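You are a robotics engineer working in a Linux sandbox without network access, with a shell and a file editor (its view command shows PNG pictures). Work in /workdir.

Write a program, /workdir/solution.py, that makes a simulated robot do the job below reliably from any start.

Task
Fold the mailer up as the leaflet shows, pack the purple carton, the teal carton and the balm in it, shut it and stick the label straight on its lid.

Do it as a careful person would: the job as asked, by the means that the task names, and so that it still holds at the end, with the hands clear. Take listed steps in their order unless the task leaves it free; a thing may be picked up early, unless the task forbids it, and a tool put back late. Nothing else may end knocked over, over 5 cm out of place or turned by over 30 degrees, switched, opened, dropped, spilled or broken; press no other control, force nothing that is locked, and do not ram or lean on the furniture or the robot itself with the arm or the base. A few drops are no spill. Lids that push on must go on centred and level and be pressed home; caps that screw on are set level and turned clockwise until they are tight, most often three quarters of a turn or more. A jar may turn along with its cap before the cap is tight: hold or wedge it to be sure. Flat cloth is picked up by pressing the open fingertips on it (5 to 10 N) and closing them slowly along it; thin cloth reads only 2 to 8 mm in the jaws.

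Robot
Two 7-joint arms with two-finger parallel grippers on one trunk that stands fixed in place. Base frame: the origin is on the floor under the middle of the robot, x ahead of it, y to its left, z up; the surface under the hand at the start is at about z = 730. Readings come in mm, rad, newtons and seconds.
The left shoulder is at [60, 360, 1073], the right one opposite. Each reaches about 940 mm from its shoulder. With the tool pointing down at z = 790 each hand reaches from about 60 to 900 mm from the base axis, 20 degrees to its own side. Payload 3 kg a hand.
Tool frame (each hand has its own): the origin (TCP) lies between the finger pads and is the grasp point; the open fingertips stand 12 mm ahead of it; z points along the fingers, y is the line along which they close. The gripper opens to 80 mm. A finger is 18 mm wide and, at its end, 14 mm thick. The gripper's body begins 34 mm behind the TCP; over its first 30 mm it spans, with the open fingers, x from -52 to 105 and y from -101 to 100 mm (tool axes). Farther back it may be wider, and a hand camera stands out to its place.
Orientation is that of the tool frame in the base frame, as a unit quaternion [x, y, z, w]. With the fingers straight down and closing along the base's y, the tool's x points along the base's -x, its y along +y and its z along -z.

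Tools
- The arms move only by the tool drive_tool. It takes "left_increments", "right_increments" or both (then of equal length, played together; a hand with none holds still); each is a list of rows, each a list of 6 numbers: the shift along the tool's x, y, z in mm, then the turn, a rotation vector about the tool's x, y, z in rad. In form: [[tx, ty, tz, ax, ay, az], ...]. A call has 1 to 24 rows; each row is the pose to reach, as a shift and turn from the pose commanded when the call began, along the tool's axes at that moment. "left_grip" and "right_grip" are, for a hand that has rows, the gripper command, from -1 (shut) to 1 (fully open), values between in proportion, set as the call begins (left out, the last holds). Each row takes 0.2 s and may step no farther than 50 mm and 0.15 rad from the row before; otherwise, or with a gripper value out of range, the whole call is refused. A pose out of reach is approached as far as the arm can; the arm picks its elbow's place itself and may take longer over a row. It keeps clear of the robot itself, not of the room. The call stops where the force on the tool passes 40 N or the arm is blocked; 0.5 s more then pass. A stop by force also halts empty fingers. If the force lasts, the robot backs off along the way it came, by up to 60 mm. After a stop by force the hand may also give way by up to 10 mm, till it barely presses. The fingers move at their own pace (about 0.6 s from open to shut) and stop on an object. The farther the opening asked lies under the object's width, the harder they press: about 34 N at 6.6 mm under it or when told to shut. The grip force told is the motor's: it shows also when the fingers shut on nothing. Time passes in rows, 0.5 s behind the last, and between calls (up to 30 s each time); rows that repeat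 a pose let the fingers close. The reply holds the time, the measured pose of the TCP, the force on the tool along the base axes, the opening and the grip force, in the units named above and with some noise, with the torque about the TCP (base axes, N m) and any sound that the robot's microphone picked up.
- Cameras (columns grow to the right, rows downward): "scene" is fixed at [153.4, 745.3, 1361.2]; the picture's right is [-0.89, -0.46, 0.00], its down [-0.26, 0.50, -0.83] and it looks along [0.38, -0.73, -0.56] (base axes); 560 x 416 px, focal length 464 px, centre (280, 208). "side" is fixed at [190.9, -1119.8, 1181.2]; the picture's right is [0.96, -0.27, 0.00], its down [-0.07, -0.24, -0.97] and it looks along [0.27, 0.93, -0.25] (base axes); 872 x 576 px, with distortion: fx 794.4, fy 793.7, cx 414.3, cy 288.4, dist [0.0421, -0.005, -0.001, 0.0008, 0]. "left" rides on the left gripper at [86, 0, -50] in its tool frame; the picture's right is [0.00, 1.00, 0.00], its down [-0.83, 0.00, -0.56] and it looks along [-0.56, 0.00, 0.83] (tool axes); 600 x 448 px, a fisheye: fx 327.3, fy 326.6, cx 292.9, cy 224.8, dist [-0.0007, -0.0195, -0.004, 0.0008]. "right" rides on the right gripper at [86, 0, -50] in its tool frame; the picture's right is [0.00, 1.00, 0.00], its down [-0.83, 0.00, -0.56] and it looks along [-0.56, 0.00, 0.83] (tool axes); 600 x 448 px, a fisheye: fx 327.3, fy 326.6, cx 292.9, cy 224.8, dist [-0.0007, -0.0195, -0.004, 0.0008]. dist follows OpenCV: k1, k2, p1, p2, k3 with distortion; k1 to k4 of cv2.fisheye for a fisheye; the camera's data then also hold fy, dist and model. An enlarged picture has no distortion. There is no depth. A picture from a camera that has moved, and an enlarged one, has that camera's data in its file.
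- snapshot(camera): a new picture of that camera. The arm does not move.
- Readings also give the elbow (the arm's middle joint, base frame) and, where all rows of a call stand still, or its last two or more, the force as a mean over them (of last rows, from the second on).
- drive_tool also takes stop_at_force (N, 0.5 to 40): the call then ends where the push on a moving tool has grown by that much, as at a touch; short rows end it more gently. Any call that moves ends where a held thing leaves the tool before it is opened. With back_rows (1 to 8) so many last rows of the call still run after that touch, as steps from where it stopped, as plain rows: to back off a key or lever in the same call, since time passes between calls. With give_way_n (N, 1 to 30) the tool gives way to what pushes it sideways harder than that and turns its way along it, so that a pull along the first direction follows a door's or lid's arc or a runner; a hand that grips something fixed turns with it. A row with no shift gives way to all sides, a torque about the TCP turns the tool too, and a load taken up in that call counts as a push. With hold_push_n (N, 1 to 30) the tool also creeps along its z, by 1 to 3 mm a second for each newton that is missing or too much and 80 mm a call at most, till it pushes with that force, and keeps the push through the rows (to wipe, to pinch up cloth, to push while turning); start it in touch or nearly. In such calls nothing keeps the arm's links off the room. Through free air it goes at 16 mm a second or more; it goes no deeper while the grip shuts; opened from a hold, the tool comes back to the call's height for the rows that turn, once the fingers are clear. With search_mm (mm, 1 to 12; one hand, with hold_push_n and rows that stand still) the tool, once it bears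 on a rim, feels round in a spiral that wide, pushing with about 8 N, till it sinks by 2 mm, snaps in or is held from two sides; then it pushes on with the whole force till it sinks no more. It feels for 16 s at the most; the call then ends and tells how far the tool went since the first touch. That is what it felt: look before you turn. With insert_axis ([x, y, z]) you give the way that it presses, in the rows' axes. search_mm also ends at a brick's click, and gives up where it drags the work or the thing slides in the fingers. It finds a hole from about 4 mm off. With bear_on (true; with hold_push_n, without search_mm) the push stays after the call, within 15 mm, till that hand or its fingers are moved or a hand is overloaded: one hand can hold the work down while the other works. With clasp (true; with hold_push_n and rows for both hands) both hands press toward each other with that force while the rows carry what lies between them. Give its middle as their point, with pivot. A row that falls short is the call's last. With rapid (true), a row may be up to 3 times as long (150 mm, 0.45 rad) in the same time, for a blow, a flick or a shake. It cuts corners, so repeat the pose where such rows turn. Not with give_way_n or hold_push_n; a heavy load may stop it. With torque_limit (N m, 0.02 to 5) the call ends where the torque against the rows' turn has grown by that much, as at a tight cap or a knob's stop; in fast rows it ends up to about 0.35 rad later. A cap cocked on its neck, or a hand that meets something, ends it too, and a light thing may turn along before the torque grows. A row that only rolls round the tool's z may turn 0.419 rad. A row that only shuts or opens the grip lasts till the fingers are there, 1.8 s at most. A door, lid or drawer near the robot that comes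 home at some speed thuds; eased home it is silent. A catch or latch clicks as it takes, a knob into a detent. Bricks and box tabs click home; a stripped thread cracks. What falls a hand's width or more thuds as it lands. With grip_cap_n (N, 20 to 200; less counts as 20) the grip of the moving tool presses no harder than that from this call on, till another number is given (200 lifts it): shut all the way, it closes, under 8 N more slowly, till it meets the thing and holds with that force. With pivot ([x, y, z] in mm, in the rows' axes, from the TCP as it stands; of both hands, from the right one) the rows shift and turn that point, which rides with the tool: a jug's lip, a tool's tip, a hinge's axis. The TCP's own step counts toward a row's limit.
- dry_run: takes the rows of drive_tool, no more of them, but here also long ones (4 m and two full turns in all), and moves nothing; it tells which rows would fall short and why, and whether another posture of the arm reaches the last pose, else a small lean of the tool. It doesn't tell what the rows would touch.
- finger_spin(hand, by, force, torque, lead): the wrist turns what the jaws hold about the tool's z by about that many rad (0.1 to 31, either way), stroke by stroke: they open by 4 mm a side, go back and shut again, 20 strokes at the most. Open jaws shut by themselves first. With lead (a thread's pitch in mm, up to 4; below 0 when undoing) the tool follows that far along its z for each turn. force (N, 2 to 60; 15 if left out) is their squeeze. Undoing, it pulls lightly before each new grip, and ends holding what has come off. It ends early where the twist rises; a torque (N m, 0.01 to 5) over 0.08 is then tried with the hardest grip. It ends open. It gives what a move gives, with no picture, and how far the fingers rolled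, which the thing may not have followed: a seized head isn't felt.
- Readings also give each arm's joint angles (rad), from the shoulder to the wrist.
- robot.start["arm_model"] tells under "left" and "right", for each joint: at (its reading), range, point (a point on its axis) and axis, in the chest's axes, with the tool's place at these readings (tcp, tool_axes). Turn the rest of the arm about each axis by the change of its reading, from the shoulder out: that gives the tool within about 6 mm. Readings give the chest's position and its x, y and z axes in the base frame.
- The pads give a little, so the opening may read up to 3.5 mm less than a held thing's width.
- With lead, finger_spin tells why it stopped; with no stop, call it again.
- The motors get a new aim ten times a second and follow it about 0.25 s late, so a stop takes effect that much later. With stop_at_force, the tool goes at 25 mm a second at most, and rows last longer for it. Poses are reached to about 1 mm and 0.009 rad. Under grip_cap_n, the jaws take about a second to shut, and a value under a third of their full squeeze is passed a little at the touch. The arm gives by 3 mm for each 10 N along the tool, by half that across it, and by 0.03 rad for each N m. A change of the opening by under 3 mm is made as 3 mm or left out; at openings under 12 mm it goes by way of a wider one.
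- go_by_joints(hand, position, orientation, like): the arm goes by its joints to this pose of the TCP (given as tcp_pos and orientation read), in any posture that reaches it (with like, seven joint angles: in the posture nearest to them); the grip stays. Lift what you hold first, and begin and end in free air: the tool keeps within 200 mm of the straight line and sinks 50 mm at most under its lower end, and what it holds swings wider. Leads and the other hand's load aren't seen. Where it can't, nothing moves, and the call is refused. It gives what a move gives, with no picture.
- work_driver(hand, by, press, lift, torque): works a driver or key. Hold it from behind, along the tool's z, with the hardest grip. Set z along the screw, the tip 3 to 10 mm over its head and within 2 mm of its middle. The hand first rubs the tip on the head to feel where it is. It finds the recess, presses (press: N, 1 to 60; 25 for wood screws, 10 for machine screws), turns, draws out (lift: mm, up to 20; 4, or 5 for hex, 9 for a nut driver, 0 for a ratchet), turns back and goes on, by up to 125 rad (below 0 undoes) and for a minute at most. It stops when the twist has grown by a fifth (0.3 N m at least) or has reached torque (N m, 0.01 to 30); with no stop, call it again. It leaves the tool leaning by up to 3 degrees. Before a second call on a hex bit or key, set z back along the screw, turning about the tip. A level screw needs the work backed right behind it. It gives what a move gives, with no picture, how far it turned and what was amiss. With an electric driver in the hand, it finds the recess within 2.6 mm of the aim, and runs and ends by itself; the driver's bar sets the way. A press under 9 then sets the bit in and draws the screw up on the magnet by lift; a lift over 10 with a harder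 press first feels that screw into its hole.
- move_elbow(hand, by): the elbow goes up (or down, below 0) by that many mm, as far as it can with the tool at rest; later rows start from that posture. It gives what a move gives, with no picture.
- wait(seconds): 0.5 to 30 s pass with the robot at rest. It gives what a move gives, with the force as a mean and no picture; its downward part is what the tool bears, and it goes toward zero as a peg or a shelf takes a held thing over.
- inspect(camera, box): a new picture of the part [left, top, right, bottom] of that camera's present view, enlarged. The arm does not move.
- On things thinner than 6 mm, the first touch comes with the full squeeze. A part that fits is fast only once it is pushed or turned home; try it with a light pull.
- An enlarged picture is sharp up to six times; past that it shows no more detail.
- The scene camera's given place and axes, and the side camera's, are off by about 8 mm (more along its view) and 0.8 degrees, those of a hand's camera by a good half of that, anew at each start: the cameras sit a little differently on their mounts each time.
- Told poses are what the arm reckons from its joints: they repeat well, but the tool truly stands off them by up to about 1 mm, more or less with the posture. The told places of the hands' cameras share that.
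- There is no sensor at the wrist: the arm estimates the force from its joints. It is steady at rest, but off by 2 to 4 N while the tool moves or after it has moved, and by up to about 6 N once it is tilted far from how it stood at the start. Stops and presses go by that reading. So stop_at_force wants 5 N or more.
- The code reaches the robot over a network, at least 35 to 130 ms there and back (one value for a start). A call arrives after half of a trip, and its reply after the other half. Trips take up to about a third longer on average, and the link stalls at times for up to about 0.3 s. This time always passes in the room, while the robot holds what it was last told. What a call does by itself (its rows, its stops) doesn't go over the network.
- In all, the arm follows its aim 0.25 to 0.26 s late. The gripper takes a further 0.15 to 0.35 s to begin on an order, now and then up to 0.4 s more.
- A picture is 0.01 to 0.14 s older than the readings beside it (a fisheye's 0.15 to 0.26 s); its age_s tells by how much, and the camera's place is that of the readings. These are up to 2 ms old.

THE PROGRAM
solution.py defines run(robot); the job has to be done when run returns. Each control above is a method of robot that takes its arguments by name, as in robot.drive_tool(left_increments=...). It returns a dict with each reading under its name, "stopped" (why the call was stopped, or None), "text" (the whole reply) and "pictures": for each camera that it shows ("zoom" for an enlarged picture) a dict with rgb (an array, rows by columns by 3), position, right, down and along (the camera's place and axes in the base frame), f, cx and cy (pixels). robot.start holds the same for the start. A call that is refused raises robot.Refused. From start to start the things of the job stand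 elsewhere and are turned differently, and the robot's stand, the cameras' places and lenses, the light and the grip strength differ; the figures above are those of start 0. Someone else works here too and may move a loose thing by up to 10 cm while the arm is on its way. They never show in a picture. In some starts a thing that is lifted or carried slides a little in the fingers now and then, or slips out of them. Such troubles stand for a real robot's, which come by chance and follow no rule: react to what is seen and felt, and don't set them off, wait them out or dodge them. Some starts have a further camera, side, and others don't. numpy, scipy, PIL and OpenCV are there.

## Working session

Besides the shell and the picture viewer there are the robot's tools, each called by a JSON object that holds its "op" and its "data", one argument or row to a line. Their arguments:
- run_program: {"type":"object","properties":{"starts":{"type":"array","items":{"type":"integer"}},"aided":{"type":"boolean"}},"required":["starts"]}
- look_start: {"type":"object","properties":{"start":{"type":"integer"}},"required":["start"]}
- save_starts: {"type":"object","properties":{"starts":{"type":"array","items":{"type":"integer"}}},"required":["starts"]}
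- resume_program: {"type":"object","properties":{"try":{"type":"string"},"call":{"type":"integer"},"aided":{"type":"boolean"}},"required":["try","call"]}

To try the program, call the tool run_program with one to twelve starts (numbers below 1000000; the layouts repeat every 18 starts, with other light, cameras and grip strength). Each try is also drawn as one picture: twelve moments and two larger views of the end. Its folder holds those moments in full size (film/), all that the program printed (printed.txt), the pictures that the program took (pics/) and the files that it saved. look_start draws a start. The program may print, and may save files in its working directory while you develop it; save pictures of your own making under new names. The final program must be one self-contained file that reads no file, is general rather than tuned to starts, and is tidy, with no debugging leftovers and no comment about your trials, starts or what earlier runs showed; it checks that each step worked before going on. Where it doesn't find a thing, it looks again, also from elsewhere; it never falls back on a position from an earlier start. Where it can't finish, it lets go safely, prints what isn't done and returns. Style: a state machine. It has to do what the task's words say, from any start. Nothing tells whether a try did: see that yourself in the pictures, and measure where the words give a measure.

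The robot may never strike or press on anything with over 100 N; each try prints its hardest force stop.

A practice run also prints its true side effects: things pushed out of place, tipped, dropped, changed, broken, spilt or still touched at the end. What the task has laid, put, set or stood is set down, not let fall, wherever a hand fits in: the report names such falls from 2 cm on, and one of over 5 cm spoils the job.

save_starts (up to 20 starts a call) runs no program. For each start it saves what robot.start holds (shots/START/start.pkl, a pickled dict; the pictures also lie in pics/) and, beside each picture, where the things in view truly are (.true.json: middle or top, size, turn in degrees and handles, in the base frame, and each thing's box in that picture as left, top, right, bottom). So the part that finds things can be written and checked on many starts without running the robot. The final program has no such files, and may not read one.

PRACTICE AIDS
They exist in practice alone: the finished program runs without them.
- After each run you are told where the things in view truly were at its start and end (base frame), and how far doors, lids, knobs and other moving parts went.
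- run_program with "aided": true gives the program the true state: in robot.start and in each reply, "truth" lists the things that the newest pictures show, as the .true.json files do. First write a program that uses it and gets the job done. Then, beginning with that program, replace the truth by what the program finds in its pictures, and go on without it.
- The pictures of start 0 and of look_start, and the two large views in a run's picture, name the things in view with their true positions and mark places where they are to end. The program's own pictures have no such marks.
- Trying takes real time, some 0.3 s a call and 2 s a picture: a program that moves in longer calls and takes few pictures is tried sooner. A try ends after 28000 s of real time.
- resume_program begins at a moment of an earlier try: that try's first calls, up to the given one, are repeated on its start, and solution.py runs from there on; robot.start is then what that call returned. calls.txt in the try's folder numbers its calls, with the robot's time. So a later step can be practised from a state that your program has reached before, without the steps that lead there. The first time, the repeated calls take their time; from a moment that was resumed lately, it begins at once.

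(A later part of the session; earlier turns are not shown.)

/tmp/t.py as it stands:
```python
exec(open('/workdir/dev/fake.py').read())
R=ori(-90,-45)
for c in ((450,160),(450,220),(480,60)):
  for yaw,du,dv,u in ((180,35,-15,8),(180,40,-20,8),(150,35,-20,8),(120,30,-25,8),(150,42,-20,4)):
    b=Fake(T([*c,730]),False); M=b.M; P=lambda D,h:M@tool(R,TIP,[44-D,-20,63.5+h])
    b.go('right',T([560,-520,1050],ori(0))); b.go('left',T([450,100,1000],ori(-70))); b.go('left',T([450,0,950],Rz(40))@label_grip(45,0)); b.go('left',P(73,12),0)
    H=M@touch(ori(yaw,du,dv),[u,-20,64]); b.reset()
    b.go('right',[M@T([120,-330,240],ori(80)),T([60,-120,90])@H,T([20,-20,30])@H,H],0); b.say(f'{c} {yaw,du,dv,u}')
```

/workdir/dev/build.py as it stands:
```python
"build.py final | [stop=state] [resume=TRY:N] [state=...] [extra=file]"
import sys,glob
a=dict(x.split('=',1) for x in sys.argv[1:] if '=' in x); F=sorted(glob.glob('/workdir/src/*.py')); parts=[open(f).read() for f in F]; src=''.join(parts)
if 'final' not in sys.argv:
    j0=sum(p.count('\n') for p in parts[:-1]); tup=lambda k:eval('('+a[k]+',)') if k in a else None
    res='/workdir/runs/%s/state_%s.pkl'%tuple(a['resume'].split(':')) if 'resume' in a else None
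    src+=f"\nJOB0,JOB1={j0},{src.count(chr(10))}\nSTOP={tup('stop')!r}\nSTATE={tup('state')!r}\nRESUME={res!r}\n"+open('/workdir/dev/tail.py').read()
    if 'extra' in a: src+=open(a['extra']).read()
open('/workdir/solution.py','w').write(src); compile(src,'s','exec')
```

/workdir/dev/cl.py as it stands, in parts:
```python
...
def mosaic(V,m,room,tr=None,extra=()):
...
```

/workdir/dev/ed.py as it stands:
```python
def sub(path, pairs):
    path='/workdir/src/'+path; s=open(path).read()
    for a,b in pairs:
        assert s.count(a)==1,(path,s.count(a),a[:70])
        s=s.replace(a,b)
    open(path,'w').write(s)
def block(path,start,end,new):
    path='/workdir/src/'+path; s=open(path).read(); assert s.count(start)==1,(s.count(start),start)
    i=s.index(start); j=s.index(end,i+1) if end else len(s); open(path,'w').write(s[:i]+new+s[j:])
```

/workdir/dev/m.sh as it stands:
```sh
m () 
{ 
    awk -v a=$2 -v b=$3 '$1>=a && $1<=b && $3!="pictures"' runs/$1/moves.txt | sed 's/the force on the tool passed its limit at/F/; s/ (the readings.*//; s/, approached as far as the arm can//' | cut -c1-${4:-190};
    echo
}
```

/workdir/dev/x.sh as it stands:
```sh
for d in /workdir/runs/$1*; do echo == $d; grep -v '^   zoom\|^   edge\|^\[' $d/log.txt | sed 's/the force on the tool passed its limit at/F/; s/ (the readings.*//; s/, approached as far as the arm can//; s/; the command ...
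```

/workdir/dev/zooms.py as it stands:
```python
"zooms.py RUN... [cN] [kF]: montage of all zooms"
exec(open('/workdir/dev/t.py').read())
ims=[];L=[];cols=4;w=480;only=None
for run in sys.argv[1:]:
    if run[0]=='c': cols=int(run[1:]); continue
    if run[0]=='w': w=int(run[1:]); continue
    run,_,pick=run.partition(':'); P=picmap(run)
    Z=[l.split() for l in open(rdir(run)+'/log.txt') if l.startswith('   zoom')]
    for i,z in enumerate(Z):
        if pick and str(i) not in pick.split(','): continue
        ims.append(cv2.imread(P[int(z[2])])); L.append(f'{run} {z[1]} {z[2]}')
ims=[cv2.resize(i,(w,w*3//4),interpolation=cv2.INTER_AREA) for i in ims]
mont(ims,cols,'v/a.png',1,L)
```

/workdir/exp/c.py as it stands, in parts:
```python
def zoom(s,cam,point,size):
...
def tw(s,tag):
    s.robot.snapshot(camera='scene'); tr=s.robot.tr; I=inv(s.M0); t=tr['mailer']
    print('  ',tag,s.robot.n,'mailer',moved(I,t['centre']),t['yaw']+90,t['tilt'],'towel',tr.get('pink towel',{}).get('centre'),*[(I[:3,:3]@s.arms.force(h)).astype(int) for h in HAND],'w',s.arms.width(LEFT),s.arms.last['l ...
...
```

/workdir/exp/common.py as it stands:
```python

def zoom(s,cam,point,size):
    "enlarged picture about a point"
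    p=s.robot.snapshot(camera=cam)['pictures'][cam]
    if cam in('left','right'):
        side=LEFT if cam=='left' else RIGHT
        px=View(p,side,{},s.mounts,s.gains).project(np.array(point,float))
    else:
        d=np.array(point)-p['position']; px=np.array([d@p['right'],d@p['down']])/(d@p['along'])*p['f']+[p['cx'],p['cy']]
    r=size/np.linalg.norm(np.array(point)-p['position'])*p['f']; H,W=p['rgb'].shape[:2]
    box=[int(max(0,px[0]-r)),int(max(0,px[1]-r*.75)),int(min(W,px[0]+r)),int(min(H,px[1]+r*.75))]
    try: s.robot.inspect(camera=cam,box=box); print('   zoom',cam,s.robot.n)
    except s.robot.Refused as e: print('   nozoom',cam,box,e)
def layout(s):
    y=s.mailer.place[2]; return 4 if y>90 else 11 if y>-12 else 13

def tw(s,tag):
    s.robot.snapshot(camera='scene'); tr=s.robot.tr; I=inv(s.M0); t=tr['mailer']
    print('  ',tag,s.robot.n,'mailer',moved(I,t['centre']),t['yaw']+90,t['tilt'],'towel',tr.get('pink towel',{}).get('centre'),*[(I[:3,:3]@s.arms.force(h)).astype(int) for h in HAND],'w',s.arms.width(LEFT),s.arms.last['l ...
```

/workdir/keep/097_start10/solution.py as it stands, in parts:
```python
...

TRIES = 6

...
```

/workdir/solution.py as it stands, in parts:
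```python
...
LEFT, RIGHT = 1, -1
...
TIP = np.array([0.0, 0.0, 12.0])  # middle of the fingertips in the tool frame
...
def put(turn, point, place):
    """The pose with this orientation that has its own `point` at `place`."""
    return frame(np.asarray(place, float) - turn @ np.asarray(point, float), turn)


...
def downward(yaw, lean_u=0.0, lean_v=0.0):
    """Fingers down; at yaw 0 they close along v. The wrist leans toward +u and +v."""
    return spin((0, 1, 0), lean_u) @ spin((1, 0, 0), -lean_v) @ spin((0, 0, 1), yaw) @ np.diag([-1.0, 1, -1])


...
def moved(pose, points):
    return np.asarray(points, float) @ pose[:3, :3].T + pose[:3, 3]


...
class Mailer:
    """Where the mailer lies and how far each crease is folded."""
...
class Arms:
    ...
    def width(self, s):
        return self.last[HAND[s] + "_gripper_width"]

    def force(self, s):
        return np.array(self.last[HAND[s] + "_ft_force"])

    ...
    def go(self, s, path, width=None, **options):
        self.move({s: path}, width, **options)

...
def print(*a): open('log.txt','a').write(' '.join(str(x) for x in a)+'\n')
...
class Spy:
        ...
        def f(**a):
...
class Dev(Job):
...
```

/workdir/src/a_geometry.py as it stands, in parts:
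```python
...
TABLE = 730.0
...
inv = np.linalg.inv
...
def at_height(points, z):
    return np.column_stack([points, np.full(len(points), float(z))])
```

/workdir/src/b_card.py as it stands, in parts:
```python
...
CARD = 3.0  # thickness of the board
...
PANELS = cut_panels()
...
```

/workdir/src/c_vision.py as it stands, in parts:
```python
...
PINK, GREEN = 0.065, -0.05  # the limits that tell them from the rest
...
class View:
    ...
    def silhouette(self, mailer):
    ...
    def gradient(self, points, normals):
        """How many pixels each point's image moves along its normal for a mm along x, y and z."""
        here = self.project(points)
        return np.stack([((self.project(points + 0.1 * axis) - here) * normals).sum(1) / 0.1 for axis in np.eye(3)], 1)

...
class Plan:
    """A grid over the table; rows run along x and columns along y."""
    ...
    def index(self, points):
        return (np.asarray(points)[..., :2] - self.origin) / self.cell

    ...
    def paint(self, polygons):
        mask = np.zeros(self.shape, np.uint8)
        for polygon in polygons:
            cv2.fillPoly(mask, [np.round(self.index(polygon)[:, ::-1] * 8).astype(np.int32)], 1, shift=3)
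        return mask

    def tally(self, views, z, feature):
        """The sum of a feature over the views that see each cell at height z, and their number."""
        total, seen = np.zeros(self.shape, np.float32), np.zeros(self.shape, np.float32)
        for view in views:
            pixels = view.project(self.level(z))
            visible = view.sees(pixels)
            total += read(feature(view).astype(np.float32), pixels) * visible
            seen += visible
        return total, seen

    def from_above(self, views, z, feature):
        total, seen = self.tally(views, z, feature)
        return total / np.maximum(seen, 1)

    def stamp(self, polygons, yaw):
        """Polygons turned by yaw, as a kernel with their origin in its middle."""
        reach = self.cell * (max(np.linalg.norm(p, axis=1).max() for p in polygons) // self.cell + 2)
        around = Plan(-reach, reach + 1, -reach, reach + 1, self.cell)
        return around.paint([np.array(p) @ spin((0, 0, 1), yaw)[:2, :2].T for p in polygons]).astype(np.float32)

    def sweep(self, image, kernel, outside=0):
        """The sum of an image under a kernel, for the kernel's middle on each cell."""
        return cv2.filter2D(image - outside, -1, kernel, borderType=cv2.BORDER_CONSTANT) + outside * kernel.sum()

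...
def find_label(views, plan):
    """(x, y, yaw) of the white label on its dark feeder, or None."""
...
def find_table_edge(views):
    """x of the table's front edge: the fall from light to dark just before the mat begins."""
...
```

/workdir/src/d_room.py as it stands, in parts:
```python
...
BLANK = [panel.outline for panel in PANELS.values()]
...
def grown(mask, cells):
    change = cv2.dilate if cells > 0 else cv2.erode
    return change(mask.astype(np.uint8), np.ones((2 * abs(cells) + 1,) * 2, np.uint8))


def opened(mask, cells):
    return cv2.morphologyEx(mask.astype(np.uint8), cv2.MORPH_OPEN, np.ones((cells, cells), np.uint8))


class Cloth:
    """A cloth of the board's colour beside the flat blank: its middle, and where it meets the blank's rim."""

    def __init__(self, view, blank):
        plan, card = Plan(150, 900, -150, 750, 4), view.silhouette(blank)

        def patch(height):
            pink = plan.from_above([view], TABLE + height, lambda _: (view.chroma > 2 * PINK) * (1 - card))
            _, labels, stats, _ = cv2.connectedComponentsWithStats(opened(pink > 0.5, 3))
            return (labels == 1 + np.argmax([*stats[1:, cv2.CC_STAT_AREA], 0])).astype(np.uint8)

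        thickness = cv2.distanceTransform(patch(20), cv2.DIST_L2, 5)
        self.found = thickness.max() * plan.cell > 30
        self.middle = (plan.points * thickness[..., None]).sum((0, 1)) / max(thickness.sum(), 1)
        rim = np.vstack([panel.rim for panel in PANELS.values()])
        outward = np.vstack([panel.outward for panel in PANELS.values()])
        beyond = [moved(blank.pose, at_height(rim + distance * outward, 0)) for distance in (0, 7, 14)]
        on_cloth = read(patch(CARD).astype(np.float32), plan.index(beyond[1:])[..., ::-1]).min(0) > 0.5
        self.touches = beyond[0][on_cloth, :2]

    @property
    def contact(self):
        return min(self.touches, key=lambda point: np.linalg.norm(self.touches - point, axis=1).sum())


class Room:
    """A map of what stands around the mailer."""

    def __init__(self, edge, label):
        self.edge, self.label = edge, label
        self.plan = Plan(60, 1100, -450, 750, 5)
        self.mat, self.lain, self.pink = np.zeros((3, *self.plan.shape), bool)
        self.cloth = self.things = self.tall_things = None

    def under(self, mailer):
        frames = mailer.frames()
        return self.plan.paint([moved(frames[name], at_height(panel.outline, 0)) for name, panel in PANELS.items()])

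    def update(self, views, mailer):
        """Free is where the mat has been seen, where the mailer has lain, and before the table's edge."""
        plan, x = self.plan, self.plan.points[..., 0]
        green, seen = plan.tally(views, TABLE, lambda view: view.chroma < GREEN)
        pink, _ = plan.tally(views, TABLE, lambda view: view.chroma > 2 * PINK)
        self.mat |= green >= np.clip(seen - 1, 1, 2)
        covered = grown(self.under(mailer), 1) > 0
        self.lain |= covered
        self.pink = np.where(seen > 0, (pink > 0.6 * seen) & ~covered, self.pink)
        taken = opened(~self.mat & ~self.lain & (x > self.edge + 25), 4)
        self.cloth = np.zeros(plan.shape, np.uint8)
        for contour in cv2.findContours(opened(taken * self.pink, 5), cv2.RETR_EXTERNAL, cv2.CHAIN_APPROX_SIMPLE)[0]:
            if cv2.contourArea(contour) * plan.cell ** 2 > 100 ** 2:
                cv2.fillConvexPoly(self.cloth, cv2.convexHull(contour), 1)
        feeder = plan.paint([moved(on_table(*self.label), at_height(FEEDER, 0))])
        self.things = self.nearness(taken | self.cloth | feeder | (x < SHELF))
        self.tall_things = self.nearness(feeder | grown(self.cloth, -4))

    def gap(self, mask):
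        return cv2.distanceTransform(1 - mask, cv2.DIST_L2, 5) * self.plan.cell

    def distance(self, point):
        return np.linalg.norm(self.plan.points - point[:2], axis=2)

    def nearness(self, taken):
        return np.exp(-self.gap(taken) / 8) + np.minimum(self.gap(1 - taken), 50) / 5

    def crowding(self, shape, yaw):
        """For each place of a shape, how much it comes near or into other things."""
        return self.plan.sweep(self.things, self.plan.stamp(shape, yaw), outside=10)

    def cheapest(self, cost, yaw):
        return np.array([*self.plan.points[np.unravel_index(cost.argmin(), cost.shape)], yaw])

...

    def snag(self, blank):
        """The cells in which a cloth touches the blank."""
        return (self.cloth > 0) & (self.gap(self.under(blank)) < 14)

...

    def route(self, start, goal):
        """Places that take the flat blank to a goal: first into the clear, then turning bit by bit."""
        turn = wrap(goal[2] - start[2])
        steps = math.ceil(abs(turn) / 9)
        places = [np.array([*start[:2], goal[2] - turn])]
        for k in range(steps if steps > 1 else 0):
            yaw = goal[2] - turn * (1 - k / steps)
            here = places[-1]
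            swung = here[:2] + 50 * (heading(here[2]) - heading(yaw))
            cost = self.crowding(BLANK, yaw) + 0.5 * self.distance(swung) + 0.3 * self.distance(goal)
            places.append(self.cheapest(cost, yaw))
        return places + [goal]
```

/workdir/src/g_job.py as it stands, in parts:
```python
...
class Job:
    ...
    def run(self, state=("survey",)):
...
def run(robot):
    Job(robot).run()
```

View /workdir/v/a.png

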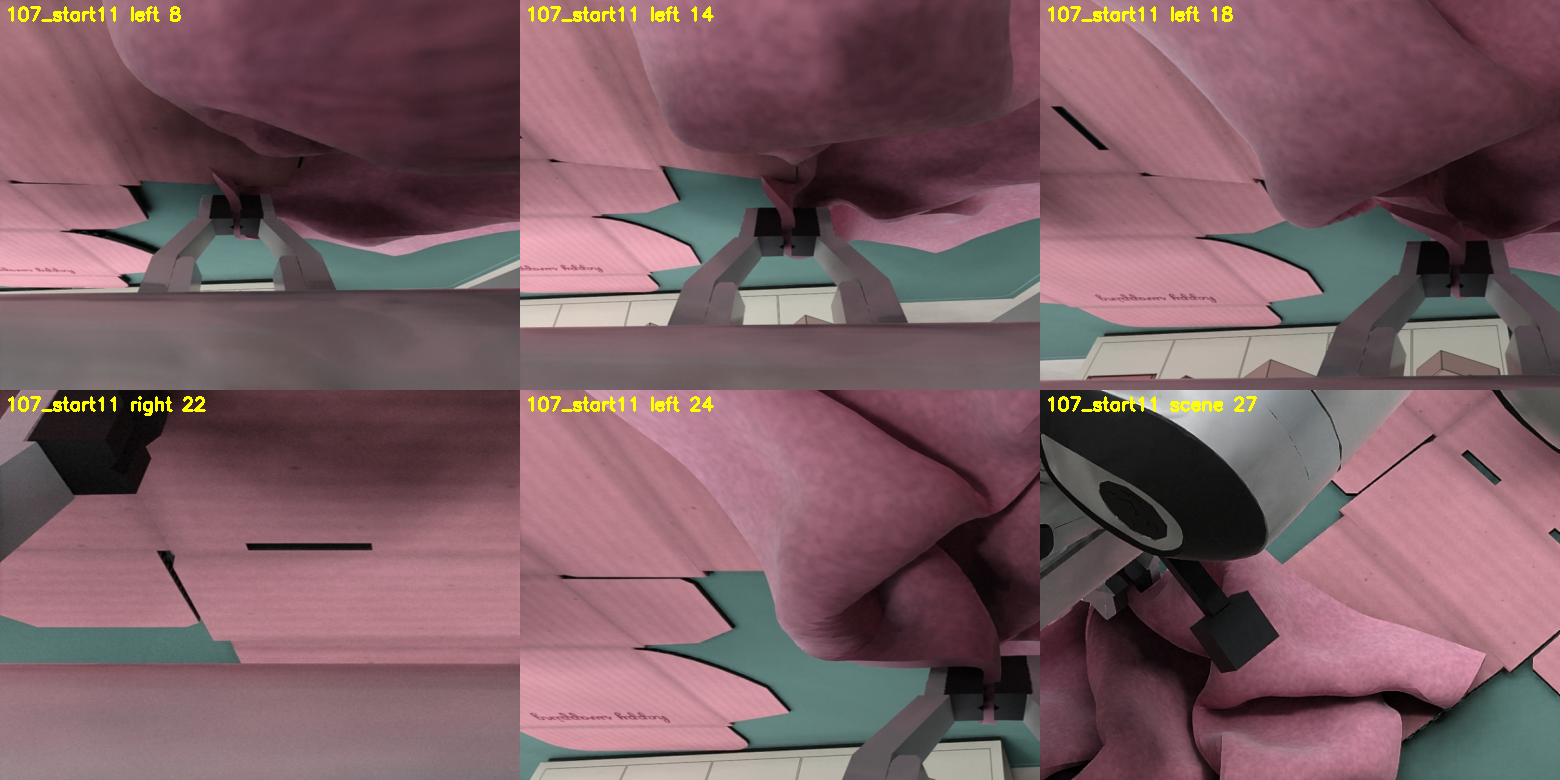

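```bash
cd /workdir; cat exp/common.py - > exp/c.py <<'E'
def exp(s):
    A=s.arms; s.mailer=Mailer(454.7,157.3,-7.4); M=s.M0=s.mailer.pose; c=moved(M,[30,220,10])
    def left(u,v,z,yaw=0): return M@put(downward(yaw),TIP,[u,v,z])
    A.aim[LEFT]=left(70,290,60)
    for p in((60,310,70),(50,330,80),(40,350,90),(30,370,100),(30,400,110)):
        A.go(LEFT,left(*p),step=8,retries=0); f=A.force(LEFT); print('  z',p,f,A.force(RIGHT),A.width(LEFT))
        if np.linalg.norm(f[:2])>7: break
    zoom(s,'left',c+[0,20,20],80); tw(s,'lifted'); zoom(s,'scene',c,160); zoom(s,'side',c,160)
Dev.exp=exp
E
python dev/build.py state="'exp'" extra=exp/c.py; sed -i 's/^TRIES = 6/TRIES = 1/' solution.py; tail -1 runs/107_start11/calls.txt
```

```text
64 62.0 s snapshot
```

{"op": "resume_program", "data": {
  "try": "107_start11",
  "call": 64,
  "aided": true
}}

```text
start 11: the program ran to its end; ended at 70 s after 14 calls; force stops 0; side effects: swap box is still touched; mani towel is still touched; picture: runs/108_start11/film.png
truly, at the start (base frame, mm): mailer middle [455.0, 212.0, 732.0], turned -98.0 degrees; purple carton middle [692.0, -166.0, 749.0], turned -89.0 degrees; mailer inside top [459.0, 212.0, 733.0], turned -98.0 degrees; teal carton middle [635.0, -164.0, 749.0], turned -91.0 degrees; balm middle [579.0, -163.0, 747.0], turned -94.0 degrees; label middle [354.0, -224.0, 805.0], turned -71.0 degrees; label feeder middle [389.0, -211.0, 767.0], turned -71.0 degrees; swatch stick middle [524.0, -368.0, 748.0], turned 89.0 degrees; swatch stick middle [558.0, -368.0, 748.0], turned 90.0 degrees; swatch stick middle [592.0, -368.0, 748.0], turned 91.0 degrees; goods board middle [635.0, -164.0, 733.0], turned -91.0 degrees; swatch stick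 middle [629.0, -368.0, 748.0], turned 89.0 degrees; stick rest middle [610.0, -370.0, 737.0], turned -90.0 degrees; swatch stick middle [663.0, -368.0, 748.0], turned 90.0 degrees; mailer back wall middle [547.0, 200.0, 732.0], turned to -0.2 degrees (shut 90.0, open 0.0); swatch stick middle [697.0, -368.0, 748.0], turned 91.0 degrees
truly, at the end (base frame, mm): mailer middle [455.0, 160.0, 731.0], turned -97.0 degrees; purple carton middle [692.0, -166.0, 749.0], turned -89.0 degrees; mailer inside top [459.0, 160.0, 733.0], turned -97.0 degrees; teal carton middle [635.0, -164.0, 749.0], turned -91.0 degrees; label middle [354.0, -224.0, 805.0], turned -71.0 degrees; mailer back wall middle [547.0, 149.0, 731.0], turned to 0.0 degrees (shut 90.0, open 0.0); mailer front wall middle [363.0, 172.0, 732.0], turned to 0.0 degrees (shut 90.0, open 0.0); pink towel middle [516.0, 496.0, 763.0], its own corners [[559.0, 585.0, 733.0], [451.0, 470.0, 733.0], [397.0, 425.0, 741.0], [668.0, 536.0, 734.0]], 24% lying open; mailer left outer wall middle [471.0, 289.0, 732.0], turned to 1.2 degrees (shut 90.0, open 0.0); mailer left back ear middle [561.0, 271.0, 732.0], turned to 0.0 degrees (shut 90.0, open 0.0); mailer left front ear middle [379.0, 293.0, 732.0], turned to 0.0 degrees (shut 90.0, open 0.0); mailer right outer wall middle [439.0, 31.0, 732.0], turned to 0.3 degrees (shut 90.0, open 0.0); mailer left wall top middle [475.0, 324.0, 733.0], turned to 1.5 degrees (shut 90.0, open 0.0); mailer right back ear middle [531.0, 28.0, 732.0], turned to 0.6 degrees (shut 90.0, open 0.0); mailer right front ear middle [349.0, 50.0, 732.0], turned to 0.9 degrees (shut 90.0, open 0.0); mailer lid middle [638.0, 138.0, 731.0], turned to -0.0 degrees (shut 90.0, open 0.0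)
truly, parts that move: mailer back wall turns from 90 (shut) to 0 (open) degrees: -0.2 at the start, -0.2 to -0 on the way, 0 at the end; mailer right inner wall turns from 90 (shut) to 0 (open) degrees: 0.1 at the start, 0.1 to 0.1 on the way, 0.1 at the end; mailer right wall top turns from 90 (shut) to 0 (open) degrees: 0.1 at the start, 0.1 to 0.1 on the way, 0.1 at the end; mailer right back ear turns from 90 (shut) to 0 (open) degrees: 0 at the start, 0 to 0.6 on the way, 0.6 at the end; mailer right outer wall turns from 90 (shut) to 0 (open) degrees: 0 at the start, 0 to 0.9 on the way, 0.3 at the end; mailer right lid wing turns from 90 (shut) to 0 (open) degrees: 0.4 at the start, 0.4 to 0.4 on the way, 0.4 at the end; mailer right front ear turns from 90 (shut) to 0 (open) degrees: 0.6 at the start, 0.6 to 0.9 on the way, 0.9 at the end; mailer left inner wall turns from 90 (shut) to 0 (open) degrees: 2.1 at the start, 1.5 to 5 on the way, 1.5 at the end
```

```bash
cd /workdir; sh dev/x.sh 108 150;  OFF=64 python dev/zooms.py 108_start11 c3 w560
```

```text
== /workdir/runs/108_start11
  z (60, 310, 70) [-0.8 -0.5 1.2] [-0.6 0.4 7.8] 2.9
  z (50, 330, 80) [-0.5 -2.3 0.9] [-0.7 0.3 7.9] 2.9
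  z (40, 350, 90) [-1.9 -2.4 -0.3] [-0.9 0.1 8.3] 2.9
  z (30, 370, 100) [-0.6 -1.8 0.1] [-0.8 0.1 8] 2.9
  z (30, 400, 110) [0.3 -0.7 0.3] [-0.8 0.4 7.9] 2.9
   lifted 8 mailer [-0.1 2.7 1] -7 0 towel [516, 496, 763] [0 0 0] [0 0 7] w 2.9 [-0.02, -0.06, -0.1] 180
   towel [[519, 460, 751]] [[516, 496, 763]]
END [14 69s/191]
```

View /workdir/v/a.png

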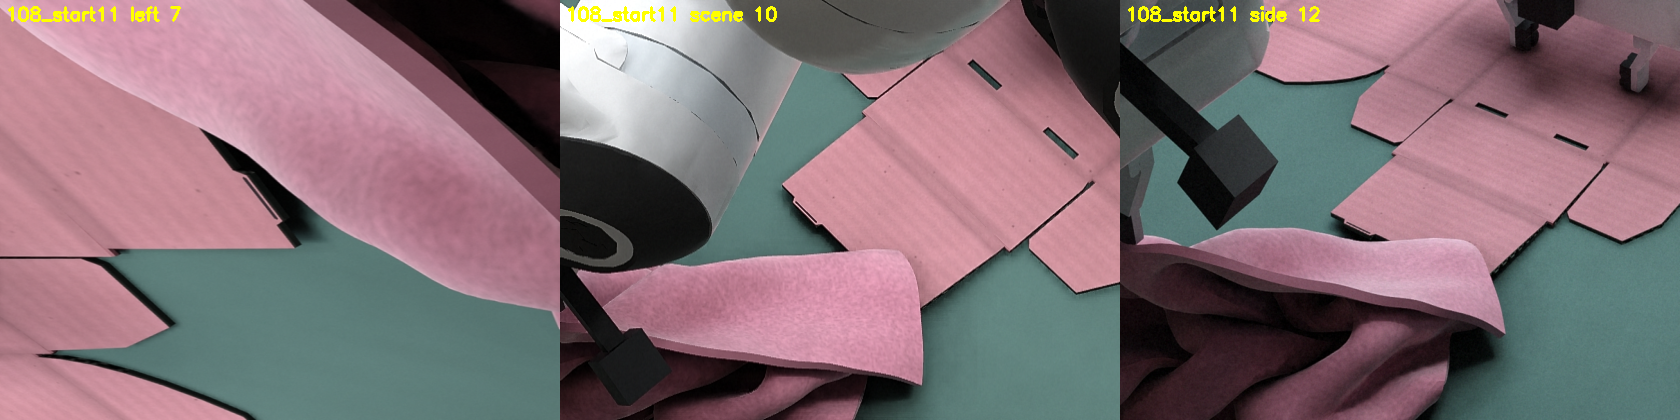

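```bash
cd /workdir; head -8 runs/097_start10/log.txt | cut -c1-120; . dev/m.sh; m 089_start4 114 123 200 | cut -c1-170; grep -n "N (the" runs/089_start4/log.txt | cut -c1-120
cat > /tmp/e.py <<'E'
exec(open('/workdir/dev/ed.py').read())
block('d_room.py','class Cloth:','class Room:','''class Cloth:
    """A cloth of the board's colour beside the flat blank: its middle, and where it meets the blank's rim."""

    def __init__(self, view, blank):
        self.plan, self.blank = Plan(150, 900, -150, 750, 3), blank
        pink = (view.chroma > 2 * PINK) * (1 - view.silhouette(blank))
        seen = self.plan.from_above([view], TABLE + CARD, lambda _: pink)
        _, labels, stats, _ = cv2.connectedComponentsWithStats(opened(seen > 0.5, 3))
        self.patch = (labels == 1 + np.argmax([*stats[1:, cv2.CC_STAT_AREA], 1000])).astype(np.float32)
        self.middle = self.plan.points[self.patch > 0].sum(0) / max(self.patch.sum(), 1)
        rim, outward = (np.vstack([getattr(panel, part) for panel in PANELS.values()]) for part in ("rim", "outward"))
        beyond = [moved(blank.pose, at_height(rim + distance * outward, 0))[:, :2] for distance in (0, 7, 14)]
        self.contact = beyond[0][self.plan.read(self.patch, beyond[1:]).min(0) > 0.5]

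    def hem(self, side):
        """The nearest point of the hem on one side of the contact with room for the fingers, and the way inward."""
        plan, contact = self.plan, self.contact.mean(0)
        border = self.patch > grown(self.patch, -1)
        inward = np.dstack(np.gradient(cv2.GaussianBlur(self.patch, (0, 0), 2)))[border]
        inward /= np.linalg.norm(inward, axis=1, keepdims=True) + 1e-9
        points, gap = plan.points[border], plan.gap(plan.under(self.blank))
        room = np.min([plan.read(gap, points + depth * inward) for depth in (-22, 0, 20, 40)], 0)
        across = (points - contact) @ ((self.middle - contact)[::-1] * (-side, side))
        best = np.argmin(np.linalg.norm(points - contact, axis=1) + 1000 * ((room < 13) | (across < 0)))
        return points[best], inward[best]


''')
sub('d_room.py',[('''    def under(self, mailer):
        frames = mailer.frames()
        return self.plan.paint([moved(frames[name], at_height(panel.outline, 0)) for name, panel in PANELS.items()])

''',''),('grown(self.under(mailer), 1)','grown(plan.under(mailer), 1)'),
('''    def gap(self, mask):
        return cv2.distanceTransform(1 - mask, cv2.DIST_L2, 5) * self.plan.cell

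''',''),('np.exp(-self.gap(taken) / 8) + np.minimum(self.gap(1 - taken), 50) / 5','np.exp(-self.plan.gap(taken) / 8) + np.minimum(self.plan.gap(1 - taken), 50) / 5')])
block('d_room.py','    def snag(','    def route(','''    def cloth_near(self, blank):
        return (self.cloth * (self.plan.gap(self.plan.under(blank)) < 30)).any()

    def way_out(self, blank, contact):
        """A place for the blank that is clear of the points at which something touches it."""
        yaw = blank.place[2]
        touched = np.min([self.distance(point) for point in contact], 0) < 45
        covered = self.plan.sweep(self.nearness(touched.astype(np.uint8)), self.plan.stamp(BLANK, yaw))
        cost = self.crowding(BLANK, yaw) + 0.3 * covered + 0.3 * self.distance(blank.place)
        cost[self.plan.points[..., 0] < self.edge + 100] = np.inf
        return self.cheapest(cost, yaw)

''')
sub('c_vision.py',[('''    def tally(self, views, z, feature):''','''    def under(self, mailer):
        frames = mailer.frames()
        return self.paint([moved(frames[name], at_height(panel.outline, 0)) for name, panel in PANELS.items()])

    def gap(self, mask):
        """How far each cell is from a mask."""
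        return cv2.distanceTransform(1 - mask, cv2.DIST_L2, 5) * self.cell

    def read(self, image, points):
        return read(image, self.index(points)[..., ::-1])

    def tally(self, views, z, feature):''')])
E
cat dev/ed.py; python /tmp/e.py; for r in 105_start4 105_start11 105_start13; do cp -r runs/$r keep/; done
cat > /tmp/t.py <<'E'
__name__='x'; exec(open('/workdir/dev/cl.py').read()); ims=[]
for run in('105_start4','105_start11','105_start13','097_start10'):
    L=looks(run); d=loadlook(run,L[4])[1]; V=sum([loadlook(run,n,d['mounts'])[0] for n in L[:4]],[]); m=mailer_of(d)
    R=Room(find_table_edge(V),find_label(V,Plan(250,900,-500,700,4))); R.update(V,m)
    for n in ((L[4],L[6]) if run[0]=='1' else (L[0],L[0])):
        V,e=loadlook(run,n,d['mounts']); m=mailer_of(e if e['mailer'] else d); c=Cloth(V[0],m); H=[c.hem(s) for s in(RIGHT,LEFT)]
        print(run,n,R.cloth_near(m),m.place,R.way_out(m,c.contact),c.middle,len(c.contact),[(moved(inv(m.pose),[*p,0])[:2],i) for p,i in H])
        ims.append(mosaic(V,m,R,None,[p+k*i for p,i in H for k in(-22,0,40)]))
cv2.imwrite('/workdir/v/a.png',np.vstack([np.hstack(ims[0::2]),np.hstack(ims[1::2])]))
E
python /tmp/t.py
```

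```text
[0 0s/0] survey
   edge 296.2 label [366.0 -77.2 -5.5] blank [490.8 289.3 -11.1] [491.0, 289.0, 732.0] -11.0 [-3.6 7.3 0.9 -0.2 -0.0 0.3
[16 18s/29] free_blank
   see 30 [426.8 233.9 -11.3] s0.93 d0.3 err[-0.2 1.9 -0.3]
   cloth 31 0 [558.0, 584.0, 753.0]
[31 39s/72] slide_to_edge
   see 44 [408.7 231.8 -2.8] s0.95 d0.3 err[-0.3 1.8 0.2]
[44 54s/99] fold_front
114 174 drag 251  L[141 67 90] F[-1 1 3] w40.0 R[-82 -67 90] F[-1 1 1] w40.0
118 176 drag 252  L[141 67 11] F[0 0 0] w40.0 R[-81 -67 10] F[0 1 2] w40.0
119 177 drag 253  L[141 67 3] F[0 1 13] w40.0 R[-81 -67 3] F[-4 3 12] w40.2
120 178 drag 254  L[141 64 3] F[-1 -1 -1] w40.0 R[-81 -70 3] F[-1 1 1] w40.0 stopped in row 3 (left hand): F 64 N
121 180 drag 254  L[146 56 3] F[-2 7 15] w39.6 R[-83 -66 3] F[-1 -4 7] w39.2
122 184 drag 254  L[168 1 3] F[-1 5 13] w39.6 R[-92 11 3] F[-5 -4 11] w39.6
123 185 drag 256  L[142 66 60] F[-1 0 1] w40.0 R[-82 -67 60] F[-1 0 0] w40.0

7:   ! 41 pull_off_cloth 224 stopped in row 17 (right hand): the force on the tool passed its limit at 40 N (the reading
20:   ! 120 drag 254 stopped in row 3 (left hand): the force on the tool passed its limit at 64 N (the readings are from
25:   ! 176 drag 254 stopped in row 3 (left hand): the force on the tool passed its limit at 66 N (the readings are from
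def sub(path, pairs):
    path='/workdir/src/'+path; s=open(path).read()
    for a,b in pairs:
        assert s.count(a)==1,(path,s.count(a),a[:70])
        s=s.replace(a,b)
    open(path,'w').write(s)
def block(path,start,end,new):
    path='/workdir/src/'+path; s=open(path).read(); assert s.count(start)==1,(s.count(start),start)
    i=s.index(start); j=s.index(end,i+1) if end else len(s); open(path,'w').write(s[:i]+new+s[j:])
105_start4 19 True [451.9 217.7 107.9] [430.  145.  107.9] [539.4 534. ] 20 [(array([ 196.8, -156.3]), array([-0.2,  1. ], dtype=float32)), (array([319.4, -79.3]), array([0.9, 0.5], dtype=float32))]
105_start4 32 False [451.9 157.7 107.9] [425.  100.  107.9] [550.6 479.2] 19 [(array([ 202.5, -158.1]), array([-0.3,  1. ], dtype=float32)), (array([310.9, -76.5]), array([1., 0.], dtype=float32))]
105_start11 19 True [454.1 212.7  -7.6] [435.  130.   -7.6] [533.1 486.1] 30 [(array([ 80.3, 207.7]), array([-0.4,  0.9], dtype=float32)), (array([-61. , 246.5]), array([ 1. , -0.1], dtype=float32))]
105_start11 32 False [454.1 152.7  -7.6] [350.   90.   -7.6] [543.3 423. ] 28 [(array([ 79.5, 213.7]), array([-0.4,  0.9], dtype=float32)), (array([-55.5, 250.2]), array([ 1. , -0.2], dtype=float32))]
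105_start13 19 True [452.6 231.4 -16.1] [400.  195.  -16.1] [580. 528.] 15 [(array([ 61.6, 242.2]), array([-0.2,  1. ], dtype=float32)), (array([-51. , 275.3]), array([ 0.8, -0.6], dtype=float32))]
105_start13 34 False [452.6 171.4 -16.1] [400.  170.  -16.1] [586.7 463.2] 10 [(array([ 47.9, 257. ]), array([-0.4,  0.9], dtype=float32)), (array([-52.6, 259.2]), array([0.7, 0.7], dtype=float32))]
097_start10 4 True [490.8 289.3 -11.1] [445.  245.  -11.1] [551.7 593.2] 21 [(array([ 70. , 241.7]), array([-1. ,  0.3], dtype=float32)), (array([-73. , 222.8]), array([0.2, 1. ], dtype=float32))]
097_start10 4 True [490.8 289.3 -11.1] [445.  245.  -11.1] [551.7 593.2] 21 [(array([ 70. , 241.7]), array([-1. ,  0.3], dtype=float32)), (array([-73. , 222.8]), array([0.2, 1. ], dtype=float32))]
```

View /workdir/v/a.png

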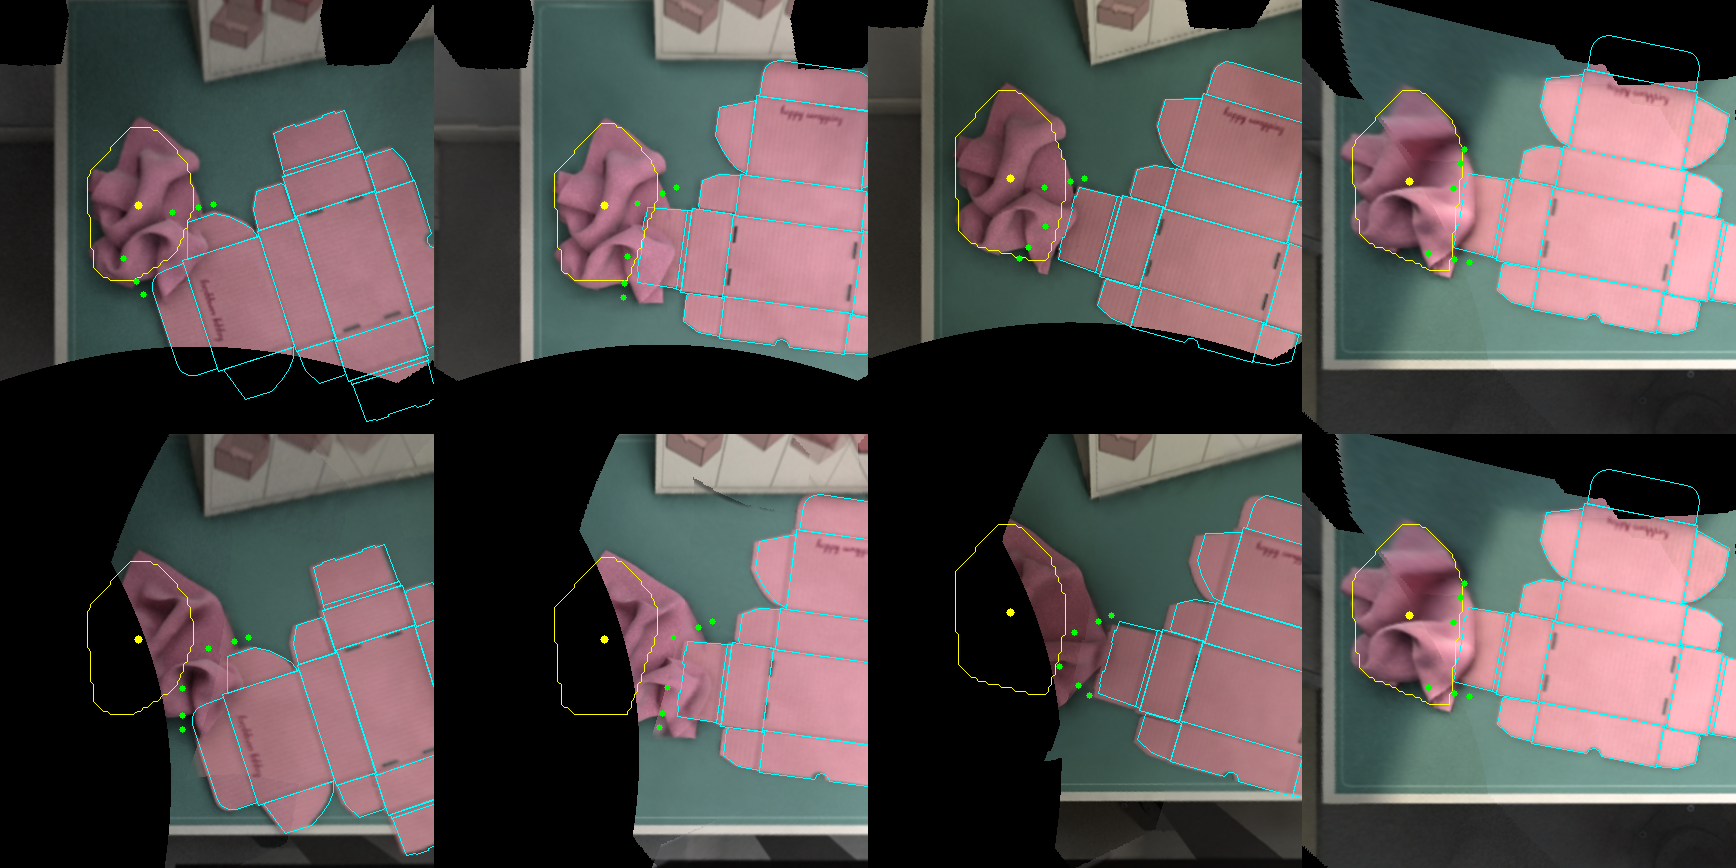

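```bash
cd /workdir; python - <<'E'
import glob,re
seen=set()
for f in sorted(glob.glob('runs/*/moves.txt')):
    L=open(f).read().split('\n'); o=[]
    for i,l in enumerate(L[:-2]):
        m=re.match(r'(\d+) \d+ drag \d+ +L\[(-?\d+) (-?\d+) (1[01]|9)\].*R\[(-?\d+) (-?\d+)',l)
        if m:
            st=[re.search(r'row (\d+) \((\w).*limit at (\d+)',x) for x in L[i+1:i+6] if ' drag ' in x]
            F=re.findall(r'F\[\S+ \S+ (-?\d+)\]',L[i+1])
            o.append(f"({m[2]},{m[3]}|{m[5]},{m[6]}|{','.join(F)})"+''.join(f' **{x[2]}{x[3]}r{x[1]}' for x in st if x))
    if o and tuple(o) not in seen: seen.add(tuple(o)); print(f.split('/')[1],*o)
E
grep -h "limit at" runs/079*/log.txt runs/089*/log.txt runs/097*/log.txt | sed 's/.*! [0-9]* \([a-z_]*\) \([0-9]*\) stopped in row \([0-9]*\) (\(.\).*limit at \([0-9]*\).*/\1:\2 r\3 \4 \5/' | sort | tr '\n' ';'
```

```text
078_start0 (12,128|48,-129|11,10) (26,130|33,-130|10,10)
078_start14 (81,119|-21,-120|10,9) (48,128|12,-129|10,8) (33,130|27,-130|10,10)
078_start4 (159,0|-100,0|16,10) (143,63|-83,-64|15,9) (106,105|-46,-105|13,9) (58,127|4,-126|18,12) (39,129|22,-130|16,10)
078_start6 (25,129|35,-130|14,9) (30,129|29,-130|15,10)
079_start0 (11,128|48,-129|11,10) (26,130|33,-130|13,9)
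079_start1 (16,129|43,-129|10,7) (27,130|32,-130|10,6)
079_start11 (21,129|39,-130|14,6) (29,129|31,-130|13,13)
079_start3 (24,129|36,-129|8,10) (29,130|31,-130|10,9)
080_start10 (18,129|42,-130|10,9) (27,129|33,-130|10,11)
080_start11 (18,129|41,-130|17,11) (23,128|35,-130|12,12)
080_start4 (160,-8|-100,8|13,11) **l40r14 (154,40|-94,-41|14,13) (140,69|-80,-70|21,9) (114,100|-54,-100|18,9) (68,126|-8,-124|17,10) (39,129|21,-129|23,11)
080_start9 (80,119|-20,-119|11,11) (53,127|7,-127|12,12) (37,129|23,-129|16,12)
083_start11 (18,128|41,-129|14,8) (30,130|30,-130|12,9)
083_start4 (160,-4|-100,4|16,8) (146,59|-86,-61|16,14) (112,101|-52,-100|14,10) (63,126|-3,-126|16,10) (39,130|21,-130|13,12)
087_start11 (13,128|48,-129|16,7)
087_start4 (152,-40|-93,40|17,9)
089_start12 (57,127|4,-127|8,10) (35,129|24,-130|10,8)
089_start13 (-6,125|66,-125|11,11) **l40r10
089_start15 (47,128|13,-128|12,7) (34,130|27,-131|8,10)
089_start2 (23,129|37,-130|11,8)
089_start4 (153,-40|-94,40|16,10) (153,-41|-93,41|16,9) (160,-10|-99,9|13,14) (155,35|-95,-34|16,13) (141,67|-81,-67|13,12) **l64r3 (116,99|-56,-98|20,12) (78,121|-18,-121|15,11) (51,129|9,-128|17,12) (36,130|25,-131|14,9) **l66r3
089_start5 (79,120|-18,-121|13,10) (55,128|5,-128|17,11) (38,130|23,-130|16,10)
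089_start7 (14,129|45,-129|11,10)
089_start8 (43,129|17,-129|12,10)
097_start10 (5,128|54,-127|8,9) (17,129|43,-129|9,11)
097_start16 (46,129|13,-129|11,9)
097_start2 (24,129|37,-131|10,9)
097_start3 (18,130|43,-129|8,10) (25,130|36,-130|9,11) **r40r6
097_start5 (79,120|-18,-121|12,10) (55,128|7,-128|13,13) (38,130|23,-130|14,11)
097_start6 (25,130|35,-130|13,9) (30,130|29,-130|12,10)
097_start8 (42,129|17,-129|15,7) **l40r10
097_start9 (108,104|-47,-104|9,9) (82,119|-22,-119|10,12) **r40r3 **l40r7 (53,128|8,-128|12,14) (35,130|25,-130|12,10) **l40r3
105_start11 (13,128|47,-129|13,9)
105_start13 (-6,125|65,-124|14,11) **l40r7
105_start4 (153,-40|-93,40|16,10)
carry_lid:365 r4 r 40;carry_lid:365 r6 r 59;carry_lid:365 r6 r 65;carry_lid:366 r4 r 40;carry_lid:366 r5 r 40;carry_lid:368 r17 r 40;crease_side:427 r2 l 45;drag:254 r10 l 40;drag:254 r3 l 64;drag:254 r3 l 66;drag:255 r10 l 40;drag:255 r3 l 40;drag:255 r3 r 40;drag:255 r6 r 40;drag:255 r7 l 40;fold_ears: the arm was stopped: stopped in row 4 (left hand): the force on the tool passed its limit at 46 N (the readings are from after the stop); the commanded pose is now the measured one;fold_ears: the arm was stopped: stopped in row 6 (left hand): the force on the tool passed its limit at 45 N (the readings are from after the stop); the commanded pose is now the measured one;fold_ears: the arm was stopped: stopped in row 6 (left hand): the force on the tool passed its limit at 46 N (the readings are from after the stop); the commanded pose is now the measured one;fold_ears: the arm was stopped: stopped in row 6 (left hand): the force on the tool passed its limit at 48 N (the readings are from after the stop); the commanded pose is now the measured one;fold_ears: the arm was stopped: stopped in row 6 (left hand): the force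 on the tool passed its limit at 52 N (the readings are from after the stop); the commanded pose is now the measured one;fold_ears: the arm was stopped: stopped in row 6 (left hand): the force on the tool passed its limit at 54 N (the readings are from after the stop); the commanded pose is now the measured one;fold_ears:339 r5 l 40;fold_ears:339 r5 l 43;fold_ears:339 r5 l 43;fold_ears:339 r5 l 47;fold_ears:339 r5 l 54;fold_ears:339 r6 l 45;fold_ears:339 r6 l 46;fold_ears:339 r6 l 48;fold_ears:339 r6 l 52;fold_ears:339 r6 l 54;fold_front: the arm was stopped: stopped in row 8 (right hand): the force on the tool passed its limit at 42 N (the readings are from after the stop); the commanded pose is now the measured one;fold_front: the arm was stopped: stopped in row 8 (right hand): the force on the tool passed its limit at 42 N (the readings are from after the stop); the commanded pose is now the measured one;fold_front: the arm was stopped: stopped in row 8 (right hand): the force on the tool passed its limit at 43 N (the readings are from after the stop); the commanded pose is now the measured one;fold_front:273 r2 r 70;fold_front:276 r3 r 51;fold_front:276 r3 r 52;fold_front:276 r3 r 52;fold_front:276 r8 r 42;fold_front:276 r8 r 42;fold_front:276 r8 r 43;fold_front:277 r5 l 40;pull_off_cloth: the arm was stopped: stopped in row 6 (right hand): the force on the tool passed its limit at 66 N (the readings are from after the stop); the commanded pose is now the measured one;pull_off_cloth:224 r10 r 40;pull_off_cloth:224 r17 r 40;pull_off_cloth:224 r24 r 64;pull_off_cloth:224 r6 r 48;pull_off_cloth:224 r6 r 66;pull_off_cloth:224 r7 r 51;roll_side:410 r7 l 40;roll_side:459 r7 l 40;roll_side:459 r7 r 40;shut_lid: the arm was stopped: stopped in row 6 (left hand): the force on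 the tool passed its limit at 51 N (the readings are from after the stop); the commanded pose is now the measured one;shut_lid: the arm was stopped: stopped in row 6 (left hand): the force on the tool passed its limit at 54 N (the readings are from after the stop); the commanded pose is now the measured one;shut_lid:655 r2 l 49;shut_lid:655 r2 l 53;shut_lid:655 r6 l 51;shut_lid:655 r6 l 54;stick_label: the arm was stopped: stopped in row 8 (left hand): the force on the tool passed its limit at 44 N (the readings are from after the stop); the commanded pose is now the measured one;stick_label: the arm was stopped: stopped in row 8 (left hand): the force on the tool passed its limit at 45 N (the readings are from after the stop); the commanded pose is now the measured one;stick_label: the arm was stopped: stopped in row 8 (left hand): the force on the tool passed its limit at 47 N (the readings are from after the stop); the commanded pose is now the measured one;stick_label: the arm was stopped: stopped in row 8 (left hand): the force on the tool passed its limit at 48 N (the readings are from after the stop); the commanded pose is now the measured one;stick_label: the arm was stopped: stopped in row 8 (left hand): the force on the tool passed its limit at 50 N (the readings are from after the stop); the commanded pose is now the measured one;stick_label:651 r17 l 47;stick_label:651 r17 l 48;stick_label:651 r17 l 48;stick_label:651 r17 l 49;stick_label:651 r17 l 49;stick_label:651 r8 l 44;stick_label:651 r8 l 45;stick_label:651 r8 l 47;stick_label:651 r8 l 48;stick_label:651 r8 l 50;twist_ear:358 r4 l 46;twist_ear:358 r8 l 42;twist_ear:360 r1 l 41;twist_ear:408 r1 l 40;
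```

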